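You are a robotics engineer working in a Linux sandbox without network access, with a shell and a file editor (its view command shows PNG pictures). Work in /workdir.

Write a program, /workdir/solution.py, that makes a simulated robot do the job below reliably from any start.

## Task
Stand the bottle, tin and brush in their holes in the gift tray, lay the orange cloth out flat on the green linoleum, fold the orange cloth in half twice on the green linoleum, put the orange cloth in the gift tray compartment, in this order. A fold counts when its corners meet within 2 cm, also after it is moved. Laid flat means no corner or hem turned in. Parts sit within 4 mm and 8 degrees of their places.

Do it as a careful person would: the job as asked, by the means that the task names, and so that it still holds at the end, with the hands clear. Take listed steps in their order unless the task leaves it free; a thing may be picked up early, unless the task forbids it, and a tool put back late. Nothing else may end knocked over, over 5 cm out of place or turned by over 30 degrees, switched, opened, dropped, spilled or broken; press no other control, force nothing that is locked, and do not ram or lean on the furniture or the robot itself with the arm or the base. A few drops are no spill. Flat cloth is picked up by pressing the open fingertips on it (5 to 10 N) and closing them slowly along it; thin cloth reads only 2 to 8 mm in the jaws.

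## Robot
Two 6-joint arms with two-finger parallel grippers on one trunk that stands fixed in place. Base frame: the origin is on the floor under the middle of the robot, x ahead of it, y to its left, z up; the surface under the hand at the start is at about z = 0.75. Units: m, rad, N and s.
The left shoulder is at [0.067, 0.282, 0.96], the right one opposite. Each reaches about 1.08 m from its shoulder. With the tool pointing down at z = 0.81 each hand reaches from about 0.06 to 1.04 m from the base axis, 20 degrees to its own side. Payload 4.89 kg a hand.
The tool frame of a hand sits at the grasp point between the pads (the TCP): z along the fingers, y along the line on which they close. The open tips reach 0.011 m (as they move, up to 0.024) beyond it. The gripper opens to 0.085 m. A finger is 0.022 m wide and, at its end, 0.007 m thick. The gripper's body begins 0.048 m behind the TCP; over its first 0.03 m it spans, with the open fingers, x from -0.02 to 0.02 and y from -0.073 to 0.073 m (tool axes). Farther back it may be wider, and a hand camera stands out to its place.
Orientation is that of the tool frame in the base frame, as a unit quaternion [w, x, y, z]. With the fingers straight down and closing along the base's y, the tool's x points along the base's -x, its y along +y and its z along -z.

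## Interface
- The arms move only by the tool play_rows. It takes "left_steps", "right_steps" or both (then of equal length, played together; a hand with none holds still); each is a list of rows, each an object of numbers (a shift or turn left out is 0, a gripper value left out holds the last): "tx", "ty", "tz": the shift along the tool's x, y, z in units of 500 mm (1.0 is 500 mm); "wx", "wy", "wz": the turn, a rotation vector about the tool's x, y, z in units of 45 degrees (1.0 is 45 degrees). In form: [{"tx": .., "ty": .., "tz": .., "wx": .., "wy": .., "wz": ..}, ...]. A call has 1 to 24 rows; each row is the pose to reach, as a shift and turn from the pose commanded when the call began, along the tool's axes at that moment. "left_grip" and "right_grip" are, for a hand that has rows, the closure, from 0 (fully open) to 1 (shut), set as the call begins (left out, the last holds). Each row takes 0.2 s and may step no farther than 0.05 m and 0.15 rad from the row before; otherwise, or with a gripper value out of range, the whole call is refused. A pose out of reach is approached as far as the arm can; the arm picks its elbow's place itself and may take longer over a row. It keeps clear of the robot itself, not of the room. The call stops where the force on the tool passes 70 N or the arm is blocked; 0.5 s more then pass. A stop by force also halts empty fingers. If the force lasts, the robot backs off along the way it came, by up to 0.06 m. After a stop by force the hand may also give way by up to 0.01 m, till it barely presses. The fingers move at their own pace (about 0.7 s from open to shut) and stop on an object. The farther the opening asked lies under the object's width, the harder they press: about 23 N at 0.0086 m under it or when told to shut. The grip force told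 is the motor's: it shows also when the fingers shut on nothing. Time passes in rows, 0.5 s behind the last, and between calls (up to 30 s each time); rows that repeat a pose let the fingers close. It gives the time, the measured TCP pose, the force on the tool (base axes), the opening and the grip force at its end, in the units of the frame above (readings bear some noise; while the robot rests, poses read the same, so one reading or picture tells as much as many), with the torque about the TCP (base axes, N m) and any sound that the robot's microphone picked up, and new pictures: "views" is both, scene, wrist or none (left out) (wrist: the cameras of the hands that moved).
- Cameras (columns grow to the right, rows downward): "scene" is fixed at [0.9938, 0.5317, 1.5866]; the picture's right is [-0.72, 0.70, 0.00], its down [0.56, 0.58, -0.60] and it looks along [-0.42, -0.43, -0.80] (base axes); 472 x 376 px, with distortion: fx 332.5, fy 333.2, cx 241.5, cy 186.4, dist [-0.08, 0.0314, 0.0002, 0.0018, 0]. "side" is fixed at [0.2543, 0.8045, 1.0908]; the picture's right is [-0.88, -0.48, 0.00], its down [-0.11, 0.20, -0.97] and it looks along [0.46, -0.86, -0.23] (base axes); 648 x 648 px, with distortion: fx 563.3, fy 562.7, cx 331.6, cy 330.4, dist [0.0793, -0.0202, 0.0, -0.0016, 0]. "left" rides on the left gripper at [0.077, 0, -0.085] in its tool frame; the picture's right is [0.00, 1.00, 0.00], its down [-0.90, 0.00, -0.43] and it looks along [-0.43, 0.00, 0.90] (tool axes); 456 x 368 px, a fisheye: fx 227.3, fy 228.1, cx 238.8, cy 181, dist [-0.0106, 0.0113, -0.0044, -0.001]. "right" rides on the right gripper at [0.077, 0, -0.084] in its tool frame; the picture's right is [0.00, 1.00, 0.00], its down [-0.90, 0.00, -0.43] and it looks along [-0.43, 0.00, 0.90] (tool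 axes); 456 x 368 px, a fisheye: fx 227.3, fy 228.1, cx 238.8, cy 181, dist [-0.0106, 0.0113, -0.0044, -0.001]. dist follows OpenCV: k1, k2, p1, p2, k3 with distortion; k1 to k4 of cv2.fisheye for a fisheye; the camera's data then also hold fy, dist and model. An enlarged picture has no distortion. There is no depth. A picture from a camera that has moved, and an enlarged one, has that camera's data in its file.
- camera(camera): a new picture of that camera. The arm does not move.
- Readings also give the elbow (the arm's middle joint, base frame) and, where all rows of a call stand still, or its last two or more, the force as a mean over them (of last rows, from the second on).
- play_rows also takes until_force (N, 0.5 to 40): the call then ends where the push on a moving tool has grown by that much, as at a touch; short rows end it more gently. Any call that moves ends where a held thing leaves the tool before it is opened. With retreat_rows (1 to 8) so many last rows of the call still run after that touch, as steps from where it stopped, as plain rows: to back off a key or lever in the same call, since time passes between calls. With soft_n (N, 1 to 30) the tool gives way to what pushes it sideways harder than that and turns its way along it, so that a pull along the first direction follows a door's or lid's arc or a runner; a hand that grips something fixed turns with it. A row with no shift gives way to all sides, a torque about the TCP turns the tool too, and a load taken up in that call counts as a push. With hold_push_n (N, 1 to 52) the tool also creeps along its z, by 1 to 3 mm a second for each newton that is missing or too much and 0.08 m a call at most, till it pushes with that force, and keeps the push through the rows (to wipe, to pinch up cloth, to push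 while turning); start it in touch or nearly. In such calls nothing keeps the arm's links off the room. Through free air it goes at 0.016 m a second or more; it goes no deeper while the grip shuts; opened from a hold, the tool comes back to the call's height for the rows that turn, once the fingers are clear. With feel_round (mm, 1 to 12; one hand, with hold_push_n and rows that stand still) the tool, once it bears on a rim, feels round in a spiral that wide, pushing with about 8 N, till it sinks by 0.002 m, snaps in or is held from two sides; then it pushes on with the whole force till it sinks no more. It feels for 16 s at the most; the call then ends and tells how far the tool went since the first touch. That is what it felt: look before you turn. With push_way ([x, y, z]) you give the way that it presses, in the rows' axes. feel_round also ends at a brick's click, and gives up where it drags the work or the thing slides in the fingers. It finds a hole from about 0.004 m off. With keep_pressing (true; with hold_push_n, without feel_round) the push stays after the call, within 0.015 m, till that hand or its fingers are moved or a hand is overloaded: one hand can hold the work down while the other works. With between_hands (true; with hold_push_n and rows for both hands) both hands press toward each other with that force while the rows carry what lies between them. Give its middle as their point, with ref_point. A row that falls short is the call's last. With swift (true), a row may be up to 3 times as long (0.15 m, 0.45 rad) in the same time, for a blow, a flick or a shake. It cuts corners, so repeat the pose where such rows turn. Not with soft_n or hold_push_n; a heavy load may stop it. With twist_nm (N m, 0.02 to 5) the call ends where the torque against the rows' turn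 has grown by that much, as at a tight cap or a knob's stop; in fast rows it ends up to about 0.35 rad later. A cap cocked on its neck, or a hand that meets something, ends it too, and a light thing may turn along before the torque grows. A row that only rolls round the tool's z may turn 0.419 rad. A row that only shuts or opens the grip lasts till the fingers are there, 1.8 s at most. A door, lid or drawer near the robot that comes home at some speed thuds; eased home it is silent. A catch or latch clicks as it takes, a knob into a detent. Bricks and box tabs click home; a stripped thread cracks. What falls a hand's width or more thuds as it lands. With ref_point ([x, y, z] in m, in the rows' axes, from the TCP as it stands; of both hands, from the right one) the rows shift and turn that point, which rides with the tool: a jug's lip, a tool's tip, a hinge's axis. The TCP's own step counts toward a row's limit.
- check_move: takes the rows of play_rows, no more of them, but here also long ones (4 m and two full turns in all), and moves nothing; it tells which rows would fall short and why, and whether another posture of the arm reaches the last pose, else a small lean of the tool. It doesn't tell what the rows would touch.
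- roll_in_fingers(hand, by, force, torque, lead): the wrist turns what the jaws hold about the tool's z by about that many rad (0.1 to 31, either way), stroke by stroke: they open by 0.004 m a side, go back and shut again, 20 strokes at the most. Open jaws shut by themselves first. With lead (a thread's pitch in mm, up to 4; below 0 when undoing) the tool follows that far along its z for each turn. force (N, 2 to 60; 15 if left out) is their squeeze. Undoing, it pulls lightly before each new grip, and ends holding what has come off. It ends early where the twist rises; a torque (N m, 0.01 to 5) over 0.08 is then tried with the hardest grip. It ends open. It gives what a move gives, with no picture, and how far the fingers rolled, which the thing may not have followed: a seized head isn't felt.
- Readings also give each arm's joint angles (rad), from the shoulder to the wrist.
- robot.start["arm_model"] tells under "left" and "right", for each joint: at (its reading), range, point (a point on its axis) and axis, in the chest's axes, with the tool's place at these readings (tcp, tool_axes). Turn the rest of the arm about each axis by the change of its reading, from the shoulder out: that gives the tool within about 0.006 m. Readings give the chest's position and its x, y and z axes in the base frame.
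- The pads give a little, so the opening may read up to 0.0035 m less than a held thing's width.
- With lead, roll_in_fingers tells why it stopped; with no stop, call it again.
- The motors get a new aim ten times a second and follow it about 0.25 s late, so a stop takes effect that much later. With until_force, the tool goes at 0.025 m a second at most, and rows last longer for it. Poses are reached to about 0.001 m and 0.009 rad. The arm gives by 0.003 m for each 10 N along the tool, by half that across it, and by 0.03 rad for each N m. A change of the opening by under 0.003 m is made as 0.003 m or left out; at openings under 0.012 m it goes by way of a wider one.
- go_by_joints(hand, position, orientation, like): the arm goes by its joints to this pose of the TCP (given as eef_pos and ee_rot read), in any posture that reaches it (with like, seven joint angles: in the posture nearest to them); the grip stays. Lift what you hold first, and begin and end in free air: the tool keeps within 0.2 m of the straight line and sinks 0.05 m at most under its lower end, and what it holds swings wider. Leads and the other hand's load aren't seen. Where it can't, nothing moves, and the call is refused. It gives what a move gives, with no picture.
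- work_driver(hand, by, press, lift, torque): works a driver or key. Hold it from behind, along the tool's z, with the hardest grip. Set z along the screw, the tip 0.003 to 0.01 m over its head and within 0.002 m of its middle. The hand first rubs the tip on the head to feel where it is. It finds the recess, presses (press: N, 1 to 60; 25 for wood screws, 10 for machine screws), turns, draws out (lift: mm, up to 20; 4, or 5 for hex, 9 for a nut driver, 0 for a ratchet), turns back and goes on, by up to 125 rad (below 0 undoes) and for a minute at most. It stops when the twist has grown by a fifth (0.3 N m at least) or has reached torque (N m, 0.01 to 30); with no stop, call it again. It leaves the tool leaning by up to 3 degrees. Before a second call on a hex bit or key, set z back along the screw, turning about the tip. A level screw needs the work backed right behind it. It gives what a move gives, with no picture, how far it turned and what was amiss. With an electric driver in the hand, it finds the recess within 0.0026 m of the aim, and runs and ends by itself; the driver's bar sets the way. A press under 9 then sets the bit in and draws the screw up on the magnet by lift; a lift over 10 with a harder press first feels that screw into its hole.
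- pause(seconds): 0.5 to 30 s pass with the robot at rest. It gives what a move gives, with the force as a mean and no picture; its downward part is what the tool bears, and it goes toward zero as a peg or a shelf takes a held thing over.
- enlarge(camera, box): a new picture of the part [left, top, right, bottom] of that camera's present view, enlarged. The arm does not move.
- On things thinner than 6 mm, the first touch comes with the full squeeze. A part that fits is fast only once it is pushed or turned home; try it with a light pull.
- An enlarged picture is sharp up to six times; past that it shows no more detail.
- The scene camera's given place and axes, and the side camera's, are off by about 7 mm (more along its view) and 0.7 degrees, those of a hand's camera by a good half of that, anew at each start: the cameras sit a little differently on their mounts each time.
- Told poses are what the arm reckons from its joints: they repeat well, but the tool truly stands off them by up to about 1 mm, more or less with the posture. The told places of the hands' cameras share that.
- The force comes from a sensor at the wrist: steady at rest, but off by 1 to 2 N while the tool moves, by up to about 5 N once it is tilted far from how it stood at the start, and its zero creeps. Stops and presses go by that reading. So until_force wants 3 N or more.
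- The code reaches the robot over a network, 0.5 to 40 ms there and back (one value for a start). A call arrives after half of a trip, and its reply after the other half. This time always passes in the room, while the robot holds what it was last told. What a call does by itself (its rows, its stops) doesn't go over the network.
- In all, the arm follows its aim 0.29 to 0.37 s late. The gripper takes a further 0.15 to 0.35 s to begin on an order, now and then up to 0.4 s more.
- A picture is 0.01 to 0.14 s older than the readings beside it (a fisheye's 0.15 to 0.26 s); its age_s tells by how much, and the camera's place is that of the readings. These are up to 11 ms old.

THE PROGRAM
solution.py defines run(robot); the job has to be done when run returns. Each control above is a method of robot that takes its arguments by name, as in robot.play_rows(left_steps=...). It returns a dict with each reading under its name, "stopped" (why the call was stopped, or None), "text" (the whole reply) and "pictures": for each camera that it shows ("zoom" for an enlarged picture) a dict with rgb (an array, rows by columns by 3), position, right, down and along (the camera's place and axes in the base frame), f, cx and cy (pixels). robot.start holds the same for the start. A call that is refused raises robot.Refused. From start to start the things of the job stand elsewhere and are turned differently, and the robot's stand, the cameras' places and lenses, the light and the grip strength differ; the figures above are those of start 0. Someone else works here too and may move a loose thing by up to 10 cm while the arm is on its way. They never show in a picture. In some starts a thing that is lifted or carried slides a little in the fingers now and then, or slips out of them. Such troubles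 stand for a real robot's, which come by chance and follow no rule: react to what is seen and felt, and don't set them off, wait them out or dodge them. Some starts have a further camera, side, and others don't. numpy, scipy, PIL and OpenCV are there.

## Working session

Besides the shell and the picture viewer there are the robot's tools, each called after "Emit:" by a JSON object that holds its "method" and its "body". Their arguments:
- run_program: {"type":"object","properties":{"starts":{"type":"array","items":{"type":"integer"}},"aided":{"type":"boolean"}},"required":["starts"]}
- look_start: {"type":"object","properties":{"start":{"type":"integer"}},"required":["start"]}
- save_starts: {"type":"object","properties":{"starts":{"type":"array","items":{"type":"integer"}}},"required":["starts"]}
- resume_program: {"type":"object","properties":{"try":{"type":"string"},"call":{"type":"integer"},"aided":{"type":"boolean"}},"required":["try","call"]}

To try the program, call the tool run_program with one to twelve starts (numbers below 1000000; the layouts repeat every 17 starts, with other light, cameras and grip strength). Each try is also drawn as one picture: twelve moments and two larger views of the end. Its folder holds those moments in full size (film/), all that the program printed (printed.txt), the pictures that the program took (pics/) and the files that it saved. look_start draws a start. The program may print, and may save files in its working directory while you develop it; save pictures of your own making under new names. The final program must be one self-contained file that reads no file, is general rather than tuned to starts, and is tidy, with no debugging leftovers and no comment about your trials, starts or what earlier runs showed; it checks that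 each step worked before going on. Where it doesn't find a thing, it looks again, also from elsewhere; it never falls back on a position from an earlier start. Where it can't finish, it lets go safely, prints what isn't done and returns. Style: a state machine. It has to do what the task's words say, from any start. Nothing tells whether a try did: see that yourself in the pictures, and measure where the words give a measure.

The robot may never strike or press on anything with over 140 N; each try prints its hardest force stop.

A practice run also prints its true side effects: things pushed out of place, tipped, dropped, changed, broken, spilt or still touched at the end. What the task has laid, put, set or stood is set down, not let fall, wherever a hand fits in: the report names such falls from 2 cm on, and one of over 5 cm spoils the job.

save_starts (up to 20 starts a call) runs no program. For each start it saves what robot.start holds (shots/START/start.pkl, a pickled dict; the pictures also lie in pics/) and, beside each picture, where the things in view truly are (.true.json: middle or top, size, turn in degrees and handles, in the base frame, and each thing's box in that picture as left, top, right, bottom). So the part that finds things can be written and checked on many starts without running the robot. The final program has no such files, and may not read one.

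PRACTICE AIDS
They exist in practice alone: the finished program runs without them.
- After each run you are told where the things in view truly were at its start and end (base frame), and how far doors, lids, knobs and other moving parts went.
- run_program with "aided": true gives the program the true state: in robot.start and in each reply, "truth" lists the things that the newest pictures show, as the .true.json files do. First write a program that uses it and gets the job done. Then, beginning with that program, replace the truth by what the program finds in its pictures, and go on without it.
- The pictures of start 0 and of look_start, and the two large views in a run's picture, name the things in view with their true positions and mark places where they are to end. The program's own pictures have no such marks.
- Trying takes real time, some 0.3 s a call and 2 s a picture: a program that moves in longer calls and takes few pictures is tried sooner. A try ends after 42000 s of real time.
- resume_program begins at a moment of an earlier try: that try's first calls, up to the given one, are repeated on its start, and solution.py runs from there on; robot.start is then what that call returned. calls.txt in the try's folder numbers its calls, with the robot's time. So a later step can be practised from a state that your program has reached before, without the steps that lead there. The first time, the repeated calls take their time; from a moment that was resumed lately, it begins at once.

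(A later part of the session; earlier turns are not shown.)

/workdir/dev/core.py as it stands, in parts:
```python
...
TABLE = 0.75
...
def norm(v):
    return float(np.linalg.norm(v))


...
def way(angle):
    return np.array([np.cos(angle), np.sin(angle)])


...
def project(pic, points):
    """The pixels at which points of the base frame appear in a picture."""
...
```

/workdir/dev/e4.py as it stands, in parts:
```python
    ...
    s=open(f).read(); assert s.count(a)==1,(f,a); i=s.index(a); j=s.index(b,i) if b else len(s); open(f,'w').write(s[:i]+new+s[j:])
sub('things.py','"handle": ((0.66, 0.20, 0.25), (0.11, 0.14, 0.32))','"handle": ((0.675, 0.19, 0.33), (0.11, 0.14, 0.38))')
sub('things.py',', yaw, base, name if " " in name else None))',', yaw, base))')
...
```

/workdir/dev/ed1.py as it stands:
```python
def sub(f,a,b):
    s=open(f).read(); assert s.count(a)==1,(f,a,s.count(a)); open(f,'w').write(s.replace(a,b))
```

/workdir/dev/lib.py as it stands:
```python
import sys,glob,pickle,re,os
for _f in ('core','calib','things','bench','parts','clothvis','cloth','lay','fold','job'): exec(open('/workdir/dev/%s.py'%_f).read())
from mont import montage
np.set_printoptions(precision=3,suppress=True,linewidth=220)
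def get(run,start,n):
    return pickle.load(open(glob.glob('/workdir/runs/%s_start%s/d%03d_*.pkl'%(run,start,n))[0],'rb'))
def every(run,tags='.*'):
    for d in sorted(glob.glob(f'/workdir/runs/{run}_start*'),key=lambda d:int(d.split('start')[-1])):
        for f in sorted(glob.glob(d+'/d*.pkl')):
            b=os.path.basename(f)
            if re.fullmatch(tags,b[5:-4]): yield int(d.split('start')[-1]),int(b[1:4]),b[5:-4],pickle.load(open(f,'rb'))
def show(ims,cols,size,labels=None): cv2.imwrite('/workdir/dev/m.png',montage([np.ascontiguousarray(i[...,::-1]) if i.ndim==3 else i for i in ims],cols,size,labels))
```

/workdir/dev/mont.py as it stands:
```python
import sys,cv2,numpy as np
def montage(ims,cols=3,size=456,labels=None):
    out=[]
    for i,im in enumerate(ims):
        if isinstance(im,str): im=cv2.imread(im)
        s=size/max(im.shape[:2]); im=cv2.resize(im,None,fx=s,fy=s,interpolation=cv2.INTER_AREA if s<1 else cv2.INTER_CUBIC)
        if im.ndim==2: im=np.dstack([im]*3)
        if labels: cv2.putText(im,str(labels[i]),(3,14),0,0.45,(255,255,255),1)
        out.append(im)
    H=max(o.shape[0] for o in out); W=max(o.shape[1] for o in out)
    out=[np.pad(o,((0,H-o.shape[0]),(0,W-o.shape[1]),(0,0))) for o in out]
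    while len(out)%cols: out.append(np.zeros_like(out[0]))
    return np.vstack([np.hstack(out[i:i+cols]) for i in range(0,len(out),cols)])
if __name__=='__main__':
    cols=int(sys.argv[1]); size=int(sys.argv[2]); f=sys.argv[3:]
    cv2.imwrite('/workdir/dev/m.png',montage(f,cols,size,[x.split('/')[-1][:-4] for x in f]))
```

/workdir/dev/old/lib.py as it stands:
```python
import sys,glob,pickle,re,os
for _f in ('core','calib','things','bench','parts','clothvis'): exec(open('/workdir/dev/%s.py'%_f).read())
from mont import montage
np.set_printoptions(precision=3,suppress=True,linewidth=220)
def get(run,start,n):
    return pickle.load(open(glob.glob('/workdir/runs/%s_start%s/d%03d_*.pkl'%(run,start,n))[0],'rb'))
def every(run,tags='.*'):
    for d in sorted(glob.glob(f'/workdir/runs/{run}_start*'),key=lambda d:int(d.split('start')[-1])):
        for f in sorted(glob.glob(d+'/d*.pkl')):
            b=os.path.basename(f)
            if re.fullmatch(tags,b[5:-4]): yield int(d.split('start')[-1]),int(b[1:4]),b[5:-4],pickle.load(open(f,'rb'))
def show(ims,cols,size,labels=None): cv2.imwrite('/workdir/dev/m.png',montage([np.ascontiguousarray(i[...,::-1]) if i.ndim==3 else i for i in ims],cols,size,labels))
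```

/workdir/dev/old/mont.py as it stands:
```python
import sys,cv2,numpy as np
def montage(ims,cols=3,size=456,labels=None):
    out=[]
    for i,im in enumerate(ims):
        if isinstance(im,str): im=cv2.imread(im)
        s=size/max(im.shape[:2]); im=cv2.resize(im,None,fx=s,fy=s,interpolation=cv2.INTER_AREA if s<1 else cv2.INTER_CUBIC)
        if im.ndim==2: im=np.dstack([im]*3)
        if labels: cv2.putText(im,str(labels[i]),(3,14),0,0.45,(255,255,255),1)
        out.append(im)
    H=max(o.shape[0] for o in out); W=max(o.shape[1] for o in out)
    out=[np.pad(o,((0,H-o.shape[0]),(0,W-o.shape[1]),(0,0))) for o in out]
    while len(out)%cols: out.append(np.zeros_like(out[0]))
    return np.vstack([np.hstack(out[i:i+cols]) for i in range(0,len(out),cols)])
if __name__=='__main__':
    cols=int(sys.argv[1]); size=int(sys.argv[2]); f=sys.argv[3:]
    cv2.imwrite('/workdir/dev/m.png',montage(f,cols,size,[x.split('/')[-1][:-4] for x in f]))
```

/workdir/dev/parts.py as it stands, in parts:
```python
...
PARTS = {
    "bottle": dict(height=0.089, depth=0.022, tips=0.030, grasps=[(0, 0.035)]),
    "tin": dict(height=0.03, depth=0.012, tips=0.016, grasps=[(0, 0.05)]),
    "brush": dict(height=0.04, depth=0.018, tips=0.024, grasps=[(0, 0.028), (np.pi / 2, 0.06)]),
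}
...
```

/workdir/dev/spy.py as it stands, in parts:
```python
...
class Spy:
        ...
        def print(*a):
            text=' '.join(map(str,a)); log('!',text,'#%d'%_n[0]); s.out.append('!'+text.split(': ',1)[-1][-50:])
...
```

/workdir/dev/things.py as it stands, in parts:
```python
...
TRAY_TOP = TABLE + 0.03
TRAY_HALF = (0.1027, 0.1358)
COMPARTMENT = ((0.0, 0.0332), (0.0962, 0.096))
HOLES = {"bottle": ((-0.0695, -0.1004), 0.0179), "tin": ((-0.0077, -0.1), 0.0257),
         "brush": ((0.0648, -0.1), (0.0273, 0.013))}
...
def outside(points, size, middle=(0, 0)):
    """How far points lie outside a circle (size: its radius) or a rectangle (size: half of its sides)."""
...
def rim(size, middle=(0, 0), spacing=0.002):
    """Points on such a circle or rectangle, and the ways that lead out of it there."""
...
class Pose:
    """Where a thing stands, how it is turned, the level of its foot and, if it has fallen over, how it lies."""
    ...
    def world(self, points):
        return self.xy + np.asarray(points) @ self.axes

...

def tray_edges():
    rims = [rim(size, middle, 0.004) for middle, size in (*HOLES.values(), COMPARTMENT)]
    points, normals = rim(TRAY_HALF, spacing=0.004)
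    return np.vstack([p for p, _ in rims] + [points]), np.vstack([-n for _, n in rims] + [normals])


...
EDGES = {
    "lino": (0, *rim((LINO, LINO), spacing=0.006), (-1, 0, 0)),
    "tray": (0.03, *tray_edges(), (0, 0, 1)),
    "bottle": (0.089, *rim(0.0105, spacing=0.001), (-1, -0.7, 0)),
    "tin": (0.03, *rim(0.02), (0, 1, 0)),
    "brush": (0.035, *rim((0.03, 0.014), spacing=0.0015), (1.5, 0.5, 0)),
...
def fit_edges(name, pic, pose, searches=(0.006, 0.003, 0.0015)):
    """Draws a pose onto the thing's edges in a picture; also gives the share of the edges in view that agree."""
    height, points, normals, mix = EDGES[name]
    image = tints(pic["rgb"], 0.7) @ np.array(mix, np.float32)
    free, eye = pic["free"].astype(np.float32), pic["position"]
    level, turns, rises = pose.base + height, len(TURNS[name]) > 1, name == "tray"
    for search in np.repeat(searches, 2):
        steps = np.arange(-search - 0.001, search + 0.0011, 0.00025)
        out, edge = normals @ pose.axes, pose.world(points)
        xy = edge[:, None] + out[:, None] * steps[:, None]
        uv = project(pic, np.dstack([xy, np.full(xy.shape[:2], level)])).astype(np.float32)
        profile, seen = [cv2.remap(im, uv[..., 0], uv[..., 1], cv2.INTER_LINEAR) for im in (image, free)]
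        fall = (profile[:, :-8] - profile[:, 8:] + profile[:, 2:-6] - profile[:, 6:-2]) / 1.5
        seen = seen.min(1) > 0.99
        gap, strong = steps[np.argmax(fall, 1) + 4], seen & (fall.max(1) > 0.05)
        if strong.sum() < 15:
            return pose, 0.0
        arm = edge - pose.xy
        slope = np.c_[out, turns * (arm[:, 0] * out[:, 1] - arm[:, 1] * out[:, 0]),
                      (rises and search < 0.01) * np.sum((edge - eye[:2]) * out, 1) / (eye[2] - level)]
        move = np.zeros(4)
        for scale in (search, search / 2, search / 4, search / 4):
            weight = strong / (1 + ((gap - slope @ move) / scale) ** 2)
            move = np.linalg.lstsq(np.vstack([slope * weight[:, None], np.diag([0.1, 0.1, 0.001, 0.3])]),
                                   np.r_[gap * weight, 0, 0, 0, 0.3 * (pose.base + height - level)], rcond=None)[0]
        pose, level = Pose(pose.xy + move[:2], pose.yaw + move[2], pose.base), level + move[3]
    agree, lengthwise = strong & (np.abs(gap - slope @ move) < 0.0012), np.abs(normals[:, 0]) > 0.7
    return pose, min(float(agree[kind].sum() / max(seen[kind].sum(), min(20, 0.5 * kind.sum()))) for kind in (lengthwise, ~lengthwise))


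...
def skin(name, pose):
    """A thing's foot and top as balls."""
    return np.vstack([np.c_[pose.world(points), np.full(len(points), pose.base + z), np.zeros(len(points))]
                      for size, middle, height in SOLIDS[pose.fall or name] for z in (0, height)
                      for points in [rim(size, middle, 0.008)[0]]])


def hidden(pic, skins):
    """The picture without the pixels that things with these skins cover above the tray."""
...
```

```bash
cd /workdir/dev; export PYTHONPATH=$PYTHONPATH:/workdir/dev:/workdir; ls ../runs | sed 's/_.*//' | uniq -c | tail -14 | tr '\n' ' '; python3 - <<'E'
from ed1 import sub
sub('things.py','''def tray_edges():
    rims = [rim(size, middle, 0.004) for middle, size in (*HOLES.values(), COMPARTMENT)]
    points, normals = rim(TRAY_HALF, spacing=0.004)
    return np.vstack([p for p, _ in rims] + [points]), np.vstack([-n for _, n in rims] + [normals])
''','''def tray_edges():
    rims = [rim(size, middle, 0.004) for middle, size in (*HOLES.values(), COMPARTMENT)]
    points, normals = rim(TRAY_HALF, spacing=0.004)
    return np.vstack([p for p, _ in rims] + [points]), np.vstack([-n for _, n in rims] + [normals])
''')
sub('things.py','''        xy = edge[:, None] + out[:, None] * steps[:, None]
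        uv = project(pic, np.dstack([xy, np.full(xy.shape[:2], level)])).astype(np.float32)
''','''        xy = edge[:, None] + out[:, None] * steps[:, None]
        z = level - height * (walled & (np.sum((eye[:2] - edge) * out, 1) > 0))
        uv = project(pic, np.dstack([xy, z[:, None] + 0 * steps])).astype(np.float32)
''')
sub('things.py','''    for search in np.repeat(searches, 2):
        steps = np.arange(-search''','''    walled = rises & (outside(points, TRAY_HALF) > -0.001)  # Seen from outside, a wall's outline is its foot.
    for search in np.repeat(searches, 2):
        steps = np.arange(-search''')
sub('things.py','''np.sum((edge - eye[:2]) * out, 1) / (eye[2] - level)]''','''np.sum((edge - eye[:2]) * out, 1) / (eye[2] - z)]''')
E
cat > t43.py <<'E'
from lib import *
import sys
N={'tray':'oak gift tray','bottle':'oil bottle','tin':'beeswax tin','brush':'wax brush'}
rng=np.random.default_rng(0)
res={}
def tp(t): return Pose(t['centre'][:2],np.radians(t['yaw']),t.get('foot_top_z',[.75])[0])
for run in sys.argv[1].split(','):
  for s,n,tag,d in every(run,sys.argv[2]):
    T={t['name']:t for t in d['truth']}
    if N['tray'] not in T: continue
    pic=hidden(d['pic'],[skin(k,tp(T[N[k]])) for k in PARTS if N[k] in T and T[N[k]]['foot_top_z'][0]>.754])
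    tr=tp(T[N['tray']]); tr.base=TABLE
    fits=[fit_edges('tray',pic,Pose(tr.xy+rng.normal(0,.001,2),tr.yaw+f),(.008,.004,.002)) for f in(0,np.pi)]
    k=int(fits[1][1]>fits[0][1]); 
    print(run,s,n,tag,'%.2f %.2f'%(fits[k][1],fits[1-k][1]),k,((fits[k][0].xy-tr.xy)*1000).round(1))
E
python3 t43.py 028 'setin_.*' | awk '{printf "%s %s %s %s/%s k%s %s%s%s%s | ", $2,$3,substr($4,7,1),$5,$6,$7,$8,$9,$10,$11; if (NR%4==0) print ""}'
```

```text
      1 015       1 016       1 017       1 018       1 019       1 020       1 021       1 022       1 023       1 024      12 025      12 026       6 027      12 028 63 20 w 0.70/0.54 k0 [-2.3-0.3] | 63 21 c 0.40/0.15 k0 [0.1-9.] | 63 27 w 0.76/0.21 k0 [-1.5-0.2] | 63 28 c 0.99/0.38 k0 [-1.50.] | 
63 34 w 0.74/0.26 k0 [-0.2-0.3] | 63 35 c 0.85/0.24 k0 [-0.70.8] | 64 21 w 0.61/0.57 k0 [-0.5-0.6] | 64 22 c 0.38/0.25 k0 [2.7-8.2] | 
64 29 w 0.73/0.23 k0 [0.7-0.6] | 64 30 c 0.91/0.41 k0 [0.8-0.3] | 64 36 w 0.53/0.10 k0 [1.5-0.7] | 64 37 c 0.80/0.45 k0 [0.90.1] | 
64 44 w 0.58/0.11 k0 [1.4-0.2] | 64 45 c 0.80/0.40 k0 [0.60.6] | 64 51 w 0.53/0.10 k0 [0.9-0.2] | 64 52 c 0.80/0.40 k0 [0.20.5] | 
64 58 w 0.57/0.11 k0 [1.2-0.1] | 64 59 c 0.80/0.40 k0 [0.40.7] | 64 65 w 0.50/0.11 k0 [1.6-0.8] | 64 66 c 0.85/0.40 k0 [0.80.1] | 
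64 78 w 0.54/0.12 k0 [1.6-0.1] | 64 79 c 0.85/0.40 k0 [0.90.6] | 65 20 w 0.66/0.55 k0 [-0.6-1.1] | 65 21 c 0.50/0.05 k0 [-3.2-9.4] | 
65 32 w 0.71/0.33 k0 [-0.5-1.1] | 65 33 c 0.92/0.44 k0 [-0.5-1.] | 65 39 w 0.53/0.14 k0 [-0.4-1.] | 65 40 c 0.75/0.27 k0 [-0.5-0.2] | 
66 20 w 0.78/0.55 k0 [7.2.5] | 66 21 c 0.85/0.58 k0 [7.32.7] | 66 27 w 0.87/0.46 k0 [-0.30.2] | 66 28 c 0.94/0.45 k0 [0.-0.1] | 
66 34 w 0.91/0.32 k0 [-0.3-1.] | 66 35 c 0.99/0.53 k0 [0.7-2.5] | 67 20 w 0.64/0.41 k0 [-1.1-0.7] | 67 21 c 0.24/0.05 k0 [6.8-6.2] | 
67 33 w 0.72/0.28 k0 [-0.4-1.3] | 67 34 c 0.99/0.49 k0 [-0.4-1.] | 67 40 w 0.59/0.22 k0 [0.4-1.2] | 67 41 c 0.97/0.29 k0 [0.6-0.9] | 
67 42 w 0.61/0.22 k0 [1.6-0.9] | 67 56 w 0.84/0.70 k0 [7.2-5.9] | 67 57 c 0.86/0.66 k0 [7.4-5.7] | 68 20 w 0.83/0.59 k0 [4.40.9] | 
68 21 c 0.83/0.62 k0 [5.31.3] | 68 27 w 0.86/0.46 k0 [-0.7-0.2] | 68 28 c 0.90/0.49 k0 [-0.4-0.8] | 68 34 w 0.83/0.33 k0 [1.8-2.2] | 
68 35 c 0.79/0.29 k0 [1.6-2.1] | 69 20 w 0.48/0.31 k0 [-2.60.8] | 69 21 c 0.35/0.20 k0 [0.56.4] | 69 27 w 0.92/0.31 k0 [-1.4-0.1] | 
69 28 c 0.87/0.59 k0 [-1.40.1] | 69 34 w 0.84/0.30 k0 [0.20.] | 69 35 c 1.00/0.65 k0 [1.50.1] | 70 20 w 0.56/0.51 k1 [8.71.7] | 
70 21 c 0.48/0.20 k0 [4.8-5.6] | 70 27 w 0.79/0.35 k0 [-0.30.7] | 70 28 c 0.84/0.43 k0 [0.10.1] | 70 34 w 0.86/0.30 k0 [-0.3-1.3] | 
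70 35 c 1.00/0.58 k0 [0.-2.5] | 70 53 w 0.86/0.36 k0 [-0.4-2.1] | 70 54 c 1.00/0.58 k0 [-0.-2.8] | 71 23 w 0.99/0.15 k0 [0.9-1.1] | 
71 24 c 1.00/0.20 k0 [1.6-1.] | 71 30 w 0.93/0.17 k0 [1.4-1.2] | 71 31 c 0.95/0.52 k0 [1.3-1.2] | 71 37 w 0.89/0.34 k0 [1.50.1] | 
71 38 c 0.96/0.58 k0 [1.71.3] | 72 20 w 0.53/0.44 k1 [6.9-0.1] | 72 21 c 0.43/0.25 k0 [3.1-6.9] | 72 27 w 0.74/0.40 k0 [-1.5-0.1] | 
72 28 c 0.95/0.48 k0 [-1.-0.3] | 72 34 w 0.91/0.38 k0 [-1.2-2.2] | 72 35 c 1.00/0.63 k0 [-0.9-2.8] | 73 20 w 0.61/0.24 k0 [7.-0.8] | 
73 21 c 0.40/0.10 k0 [8.30.] | 73 27 w 0.81/0.26 k0 [0.5-2.] | 73 28 c 0.82/0.54 k0 [0.4-1.7] | 73 34 w 0.92/0.37 k0 [3.1-1.4] | 
73 35 c 0.98/0.64 k0 [3.5-1.1] | 74 21 w 0.54/0.34 k1 [7.3-0.3] | 74 22 c 0.46/0.25 k0 [2.4-7.1] | 74 28 w 0.77/0.35 k0 [0.4-1.3] | 
74 29 c 0.95/0.42 k0 [0.3-1.] | 74 47 w 0.74/0.31 k0 [0.3-1.3] | 74 48 c 0.94/0.39 k0 [0.1-1.] | 74 60 w 0.51/0.27 k0 [0.7-1.5] | 
74 61 w 0.55/0.32 k0 [0.7-1.3] | 74 73 w 0.90/0.36 k0 [-1.40.5] | 74 74 c 1.00/0.62 k0 [-1.-1.2] | 74 92 w 0.90/0.34 k0 [-1.-0.3] | 
74 93 c 0.97/0.60 k0 [-0.8-1.9] | 
```

```bash
cd /workdir/dev; export PYTHONPATH=$PYTHONPATH:/workdir/dev:/workdir; cat > t44.py <<'E'
from lib import *
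N={'tray':'oak gift tray','bottle':'oil bottle','tin':'beeswax tin','brush':'wax brush'}
def tp(t): return Pose(t['centre'][:2],np.radians(t['yaw']),t.get('foot_top_z',[.75])[0])
ims=[];lab=[]
for a in sys.argv[2:]:
    s,n=map(int,a.split(':'))
    d=get(sys.argv[1],s,n); T={t['name']:t for t in d['truth']}
    pic=hidden(d['pic'],[skin(k,tp(T[N[k]])) for k in PARTS if N[k] in T and T[N[k]]['foot_top_z'][0]>.754])
    tr=tp(T[N['tray']]); im=pic['rgb'].copy(); im[~pic['free']]//=2
    im=cv2.resize(im,None,fx=2,fy=2,interpolation=cv2.INTER_CUBIC)
    h,pts,nor,_=EDGES['tray']; e=tr.world(pts); out=nor@tr.axes
    z=TRAY_TOP-.03*((outside(pts,TRAY_HALF)>-.001)&(np.sum((pic['position'][:2]-e)*out,1)>0))
    for u,v in project(pic,np.c_[e,z]): cv2.circle(im,(int(2*u+.5),int(2*v+.5)),1,(255,0,0),-1)
    ims.append(im); lab.append(a)
show(ims,2,750,lab)
E
python3 t44.py 028 63:21 66:21 73:35 70:35 && echo ok
```

```text
ok
```

View /workdir/dev/m.png

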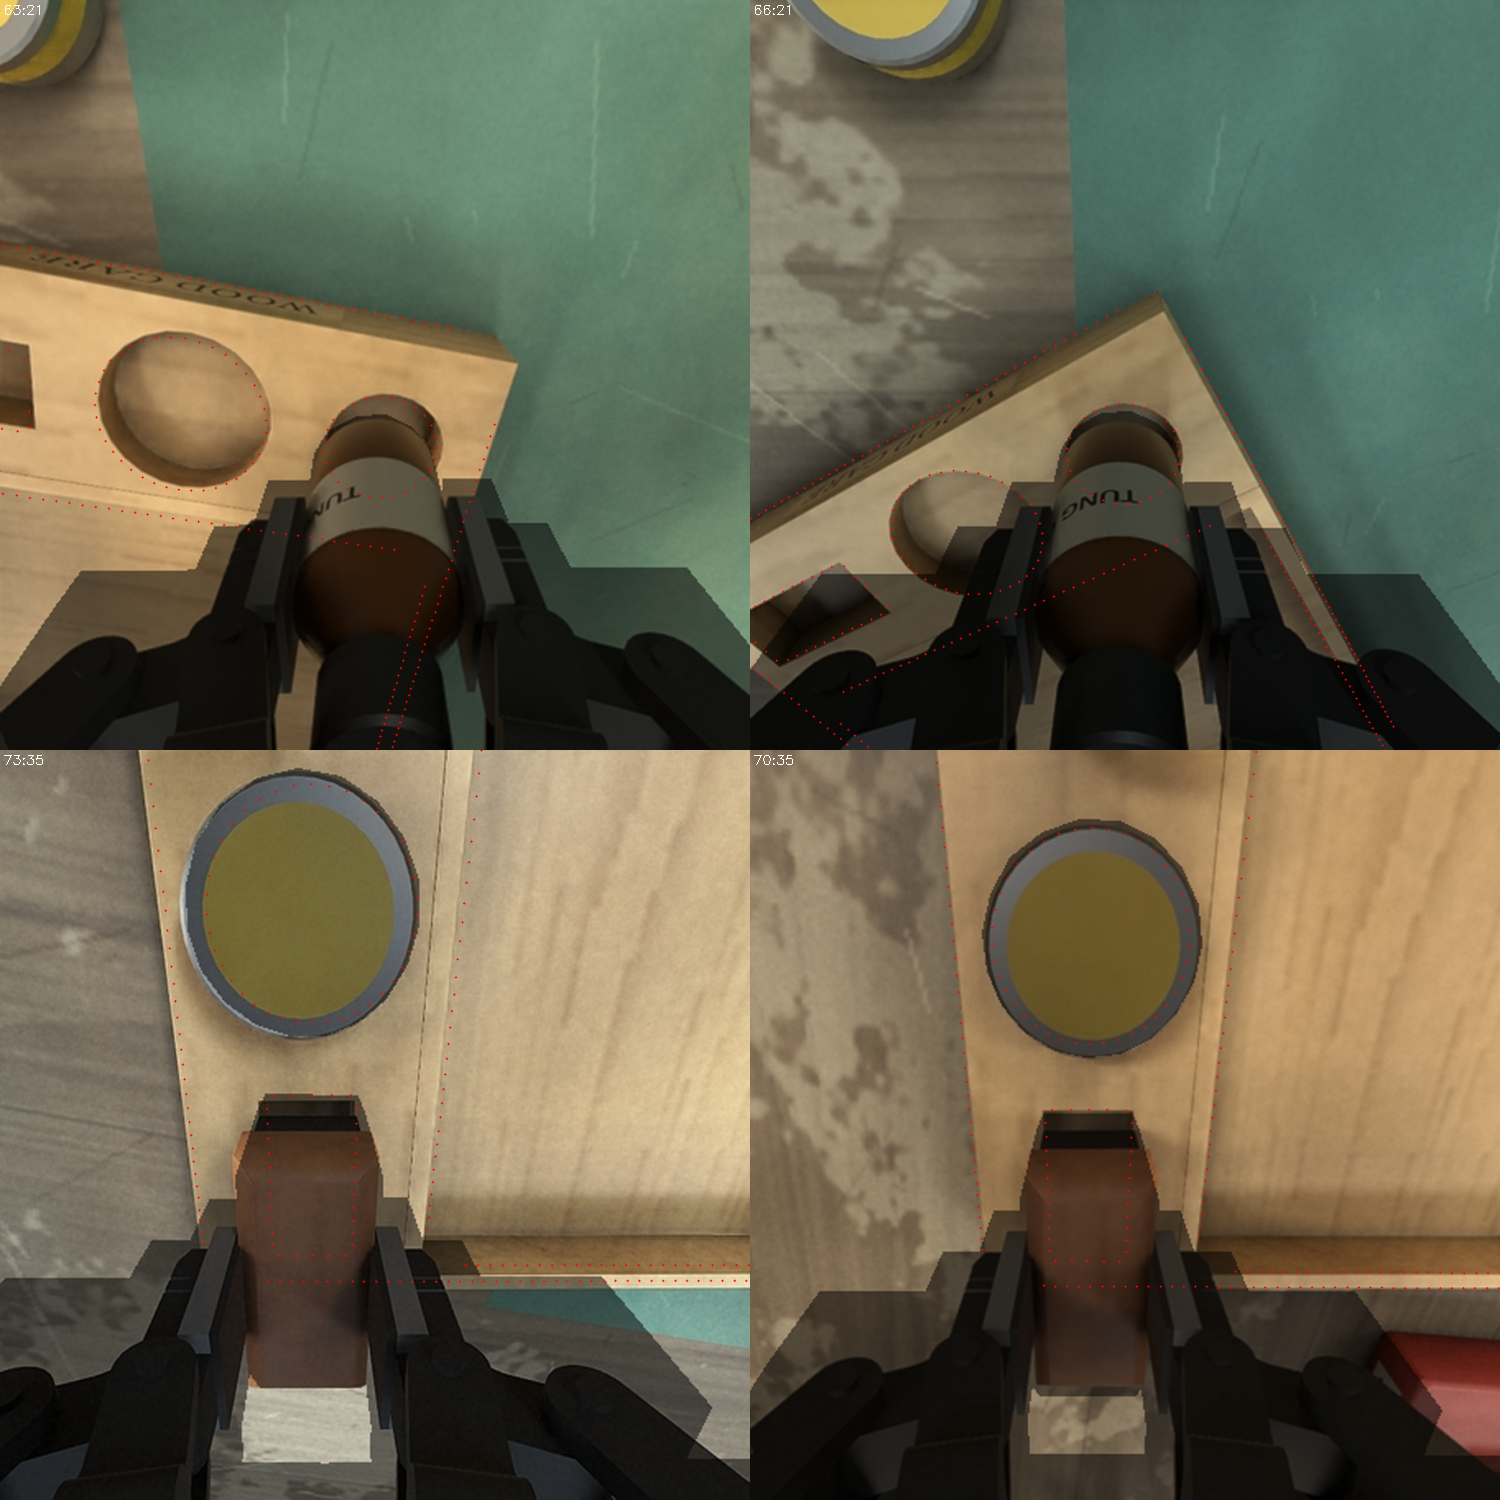

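```bash
cd /workdir/dev; export PYTHONPATH=$PYTHONPATH:/workdir/dev:/workdir; python3 - <<'E'
from ed1 import sub
sub('things.py','''        z = level - height * (walled & (np.sum((eye[:2] - edge) * out, 1) > 0))
        uv = project(pic, np.dstack([xy, z[:, None] + 0 * steps])).astype(np.float32)
''','''        uv = project(pic, np.dstack([xy, np.full(xy.shape[:2], level)])).astype(np.float32)
''')
sub('things.py','''    walled = rises & (outside(points, TRAY_HALF) > -0.001)  # Seen from outside, a wall's outline is its foot.
''','''    walled = rises & (outside(points, TRAY_HALF) > -0.001)  # Seen from outside, a wall's foot may pass for its top.
''')
sub('things.py','''/ (eye[2] - z)]''','''/ (eye[2] - level)]''')
sub('things.py','''        seen = seen.min(1) > 0.99
''','''        seen = (seen.min(1) > 0.99) & ~(walled & (np.sum((eye[:2] - edge) * out, 1) > 0.01))
''')
E
python3 t43.py 028 'setin_.*' | awk '{printf "%s %s %s %s/%s k%s %s%s%s%s | ", $2,$3,substr($4,7,1),$5,$6,$7,$8,$9,$10,$11; if (NR%4==0) print ""}'; echo;  python3 t43.py 025,026,028 '(standparts|measure|slide|makeroom|tidyup)_wider' > /tmp/t43.txt; awk '{k=$4; n[k]++; b=int($5*10); h[k,b]++} END{for(k in n){printf "%s %d:",k,n[k]; for(b=0;b<=10;b++) printf " %d",h[k,b]; print ""}}' /tmp/t43.txt
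```

```text
63 20 w 0.99/0.38 k0 [-2.4-0.2] | 63 21 c 0.97/0.00 k0 [-1.90.2] | 63 27 w 0.76/0.21 k0 [-1.5-0.2] | 63 28 c 0.99/0.38 k0 [-1.50.] | 
63 34 w 0.72/0.27 k0 [-0.4-0.5] | 63 35 c 0.90/0.25 k0 [-0.80.4] | 64 21 w 0.93/0.10 k0 [-0.6-0.5] | 64 22 c 0.95/0.10 k0 [-0.20.1] | 
64 29 w 0.73/0.23 k0 [0.7-0.6] | 64 30 c 0.91/0.41 k0 [0.8-0.3] | 64 36 w 0.49/0.11 k0 [1.4-0.9] | 64 37 c 0.85/0.40 k0 [0.8-0.3] | 
64 44 w 0.59/0.11 k0 [1.1-0.4] | 64 45 c 0.70/0.40 k0 [0.50.2] | 64 51 w 0.52/0.10 k0 [0.6-0.5] | 64 52 c 0.75/0.40 k0 [0.20.3] | 
64 58 w 0.60/0.10 k0 [0.9-0.4] | 64 59 c 0.75/0.40 k0 [0.20.4] | 64 65 w 0.48/0.12 k0 [1.4-1.1] | 64 66 c 0.75/0.40 k0 [0.9-0.4] | 
64 78 w 0.60/0.15 k0 [1.2-0.7] | 64 79 c 0.75/0.40 k0 [0.90.2] | 65 20 w 0.77/0.07 k0 [-1.-0.4] | 65 21 c 0.73/0.15 k0 [-8.2-15.8] | 
65 32 w 0.71/0.33 k0 [-0.5-1.1] | 65 33 c 0.92/0.44 k0 [-0.5-1.] | 65 39 w 0.53/0.17 k0 [-0.7-1.3] | 65 40 c 0.75/0.33 k0 [-0.6-0.5] | 
66 20 w 0.80/0.05 k0 [-0.7-0.1] | 66 21 c 0.70/0.00 k0 [-0.2-0.] | 66 27 w 0.87/0.46 k0 [-0.30.2] | 66 28 c 0.94/0.45 k0 [0.-0.1] | 
66 34 w 0.91/0.32 k0 [-0.3-1.] | 66 35 c 0.99/0.53 k0 [0.7-2.5] | 67 20 w 0.76/0.08 k0 [-1.2-0.5] | 67 21 c 0.97/0.00 k0 [-0.70.2] | 
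67 33 w 0.72/0.27 k0 [-0.4-1.3] | 67 34 c 0.99/0.49 k0 [-0.4-1.] | 67 40 w 0.56/0.20 k0 [0.-1.3] | 67 41 c 0.97/0.27 k0 [0.5-1.] | 
67 42 w 0.64/0.24 k0 [1.1-1.] | 67 56 w 0.45/0.10 k0 [-1.3-0.7] | 67 57 c 0.45/0.39 k0 [-1.-0.5] | 68 20 w 0.75/0.17 k0 [-2.1-1.1] | 
68 21 c 0.70/0.19 k0 [-1.7-0.9] | 68 27 w 0.86/0.46 k0 [-0.7-0.2] | 68 28 c 0.90/0.49 k0 [-0.4-0.8] | 68 34 w 0.78/0.35 k0 [2.-2.8] | 
68 35 c 0.76/0.29 k0 [1.9-2.7] | 69 20 w 0.95/0.34 k0 [-2.70.7] | 69 21 c 0.60/0.35 k0 [-1.71.] | 69 27 w 0.92/0.31 k0 [-1.4-0.1] | 
69 28 c 0.87/0.59 k0 [-1.40.1] | 69 34 w 0.84/0.30 k0 [0.20.] | 69 35 c 1.00/0.65 k0 [1.50.1] | 70 20 w 0.97/0.07 k0 [-0.70.7] | 
70 21 c 1.00/0.20 k0 [-0.31.3] | 70 27 w 0.79/0.35 k0 [-0.30.7] | 70 28 c 0.84/0.43 k0 [0.10.1] | 70 34 w 0.86/0.30 k0 [-0.3-1.3] | 
70 35 c 1.00/0.58 k0 [0.-2.5] | 70 53 w 0.86/0.36 k0 [-0.4-2.1] | 70 54 c 1.00/0.58 k0 [-0.-2.8] | 71 23 w 0.99/0.15 k0 [0.9-1.1] | 
71 24 c 1.00/0.20 k0 [1.6-1.] | 71 30 w 0.93/0.17 k0 [1.4-1.2] | 71 31 c 0.95/0.52 k0 [1.3-1.2] | 71 37 w 0.89/0.34 k0 [1.50.1] | 
71 38 c 0.96/0.58 k0 [1.71.3] | 72 20 w 0.99/0.41 k0 [-2.7-1.2] | 72 21 c 1.00/0.28 k0 [-2.0.] | 72 27 w 0.74/0.40 k0 [-1.5-0.1] | 
72 28 c 0.95/0.48 k0 [-1.-0.3] | 72 34 w 0.91/0.38 k0 [-1.2-2.2] | 72 35 c 1.00/0.63 k0 [-0.9-2.8] | 73 20 w 0.76/0.21 k0 [-0.4-2.] | 
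73 21 c 0.60/0.20 k0 [0.7-1.5] | 73 27 w 0.81/0.26 k0 [0.5-2.] | 73 28 c 0.82/0.54 k0 [0.4-1.7] | 73 34 w 0.92/0.37 k0 [3.1-1.4] | 
73 35 c 0.98/0.64 k0 [3.5-1.1] | 74 21 w 0.99/0.40 k0 [-1.6-0.8] | 74 22 c 1.00/0.13 k0 [-1.2-0.1] | 74 28 w 0.77/0.34 k0 [0.1-1.2] | 
74 29 c 0.95/0.38 k0 [-0.1-0.8] | 74 47 w 0.74/0.31 k0 [0.3-1.3] | 74 48 c 0.94/0.39 k0 [0.1-1.] | 74 60 w 0.53/0.31 k0 [0.7-1.8] | 
74 61 w 0.55/0.29 k0 [0.6-1.6] | 74 73 w 0.90/0.36 k0 [-1.40.5] | 74 74 c 1.00/0.62 k0 [-1.-1.2] | 74 92 w 0.90/0.34 k0 [-1.-0.3] | 
74 93 c 0.97/0.60 k0 [-0.8-1.9] | 
slide_wider 121: 0 0 0 0 0 2 2 3 21 80 13
standparts_wider 132: 2 6 11 7 12 8 4 15 21 44 2
makeroom_wider 36: 0 1 0 0 1 1 1 4 6 18 4
measure_wider 110: 0 0 3 0 4 2 6 12 33 45 5
tidyup_wider 15: 0 0 0 0 0 0 0 0 1 14 0
```

```bash
cd /workdir/dev; python3 - <<'E'
import re,numpy as np
R=[]
for l in open('/tmp/t43.txt'):
    p=l.split(); e=[float(x) for x in re.findall(r'-?\d+\.\d*',l.split('[')[1])]
    R.append((p[3],float(p[4]),np.hypot(*e),p[0],p[1],p[2]))
for tag in sorted({r[0] for r in R}):
    for lo,hi in((.42,.6),(.6,.8),(.8,1.1)):
        e=[r[2] for r in R if r[0]==tag and lo<=r[1]<hi]
        if e: print(tag,lo,len(e),np.percentile(e,[50,90,100]).round(1))
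print([r for r in R if r[0]=='measure_wider' and r[1]<.7])
E
grep -h -A4 '^> stands' ../runs/02[568]_start*/log.txt | grep -E 'fit (brush|tin|bottle)' | awk '{print $2, $4}' | sort | uniq -c | awk '{printf "%s %s x%s | ",$2,$3,$1}'
```

```text
makeroom_wider 0.42 2 [2.  2.3 2.4]
makeroom_wider 0.6 5 [1.1 2.1 2.4]
makeroom_wider 0.8 28 [1.1 1.7 2. ]
measure_wider 0.42 4 [2.8 3.8 3.9]
measure_wider 0.6 18 [2.1 2.5 2.8]
measure_wider 0.8 83 [1.2 1.9 2.2]
slide_wider 0.42 2 [2.3 2.6 2.6]
slide_wider 0.6 5 [1.2 1.3 1.3]
slide_wider 0.8 114 [1.  1.8 2.7]
standparts_wider 0.42 17 [2.2 3.2 3.9]
standparts_wider 0.6 19 [1.3 2.1 3. ]
standparts_wider 0.8 67 [1.2 1.9 3. ]
tidyup_wider 0.8 15 [1.  1.8 2. ]
[('measure_wider', 0.59, np.float64(2.195449840010015), '028', '64', '73'), ('measure_wider', 0.64, np.float64(2.0615528128088303), '028', '65', '29'), ('measure_wider', 0.69, np.float64(2.5), '028', '67', '26'), ('measure_wider', 0.6, np.float64(2.039607805437114), '028', '74', '33'), ('measure_wider', 0.43, np.float64(3.492849839314596), '028', '74', '34'), ('measure_wider', 0.62, np.float64(2.195449840010015), '028', '74', '37'), ('measure_wider', 0.42, np.float64(3.8910152916687437), '028', '74', '38'), ('measure_wider', 0.6, np.float64(1.9209372712298545), '028', '74', '41'), ('measure_wider', 0.4, np.float64(3.132091952673165), '028', '74', '42'), ('measure_wider', 0.41, np.float64(2.4166091947189146), '028', '74', '57'), ('measure_wider', 0.62, np.float64(2.7586228448267445), '028', '74', '78'), ('measure_wider', 0.23, np.float64(3.6674241641784495), '028', '74', '79'), ('measure_wider', 0.28, np.float64(4.365775990588614), '028', '74', '83'), ('measure_wider', 0.52, np.float64(2.12602916254693), '028', '74', '86'), ('measure_wider', 0.28, np.float64(4.071854614300467), '028',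 '74', '87')]
bottle 1.00 x31 | brush 0.50 x1 | brush 0.62 x1 | brush 0.65 x1 | brush 0.66 x2 | brush 0.69 x2 | brush 0.71 x2 | brush 0.78 x1 | brush 1.00 x16 | tin 1.00 x32 | 
```

```bash
cd /workdir/dev; export PYTHONPATH=$PYTHONPATH:/workdir/dev:/workdir; cat > t45.py <<'E'
from lib import *
N={'tray':'oak gift tray','bottle':'oil bottle','tin':'beeswax tin','brush':'wax brush'}
rng=np.random.default_rng(0)
def tp(t): return Pose(t['centre'][:2],np.radians(t['yaw']),t.get('foot_top_z',[.75])[0])
for tags in('setin_wider','measure_wider'):
  good=[];bad=[]
  for run in ('025','026','028'):
    for s,n,tag,d in every(run,tags):
      T={t['name']:t for t in d['truth']}
      pic=hidden(d['pic'],[skin(k,tp(T[N[k]])) for k in PARTS if N[k] in T and T[N[k]]['foot_top_z'][0]>.754])
      tr=tp(T[N['tray']]); tr.base=TABLE
      if norm(pic['position'][:2]-tr.xy)>.25: continue
      good.append(fit_edges('tray',pic,Pose(tr.xy+rng.normal(0,.001,2),tr.yaw),(.008,.004,.002))[1])
      for k in range(4):
        st=tr.xy+way(rng.uniform(0,6.3))*rng.uniform(.015,.1)
        p,q=fit_edges('tray',pic,Pose(st,tr.yaw),(.008,.004,.002))
        if norm(p.xy-st)<.008: bad.append(q)
        else: bad.append(0)
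  print(tags,len(good),np.sort(good)[:12].round(2),len(bad),np.sort(bad)[::-1][:16].round(2))
E
python3 t45.py; grep -h -B3 -A3 'no longer' ../runs/02[56]_start*/log.txt | grep -E 'tray #' | head
```

```text
setin_wider 80 [0.45 0.49 0.49 0.49 0.49 0.5  0.51 0.53 0.57 0.58 0.58 0.59] 320 [0.5  0.48 0.33 0.3  0.3  0.29 0.28 0.28 0.27 0.26 0.26 0.26 0.25 0.22 0.22 0.21]
measure_wider 109 [0.24 0.25 0.28 0.42 0.42 0.42 0.53 0.61 0.61 0.61 0.62 0.63] 436 [0.32 0.3  0.26 0.24 0.22 0.21 0.21 0.21 0.2  0.19 0.19 0.18 0.18 0.18 0.18 0.18]
   fit tray #20 0.19 (-37,-7) 3deg
   loc tray #21 0.16 (2,-74) -3deg
   fit tray #21 0.23 (3,-91) -5deg
```

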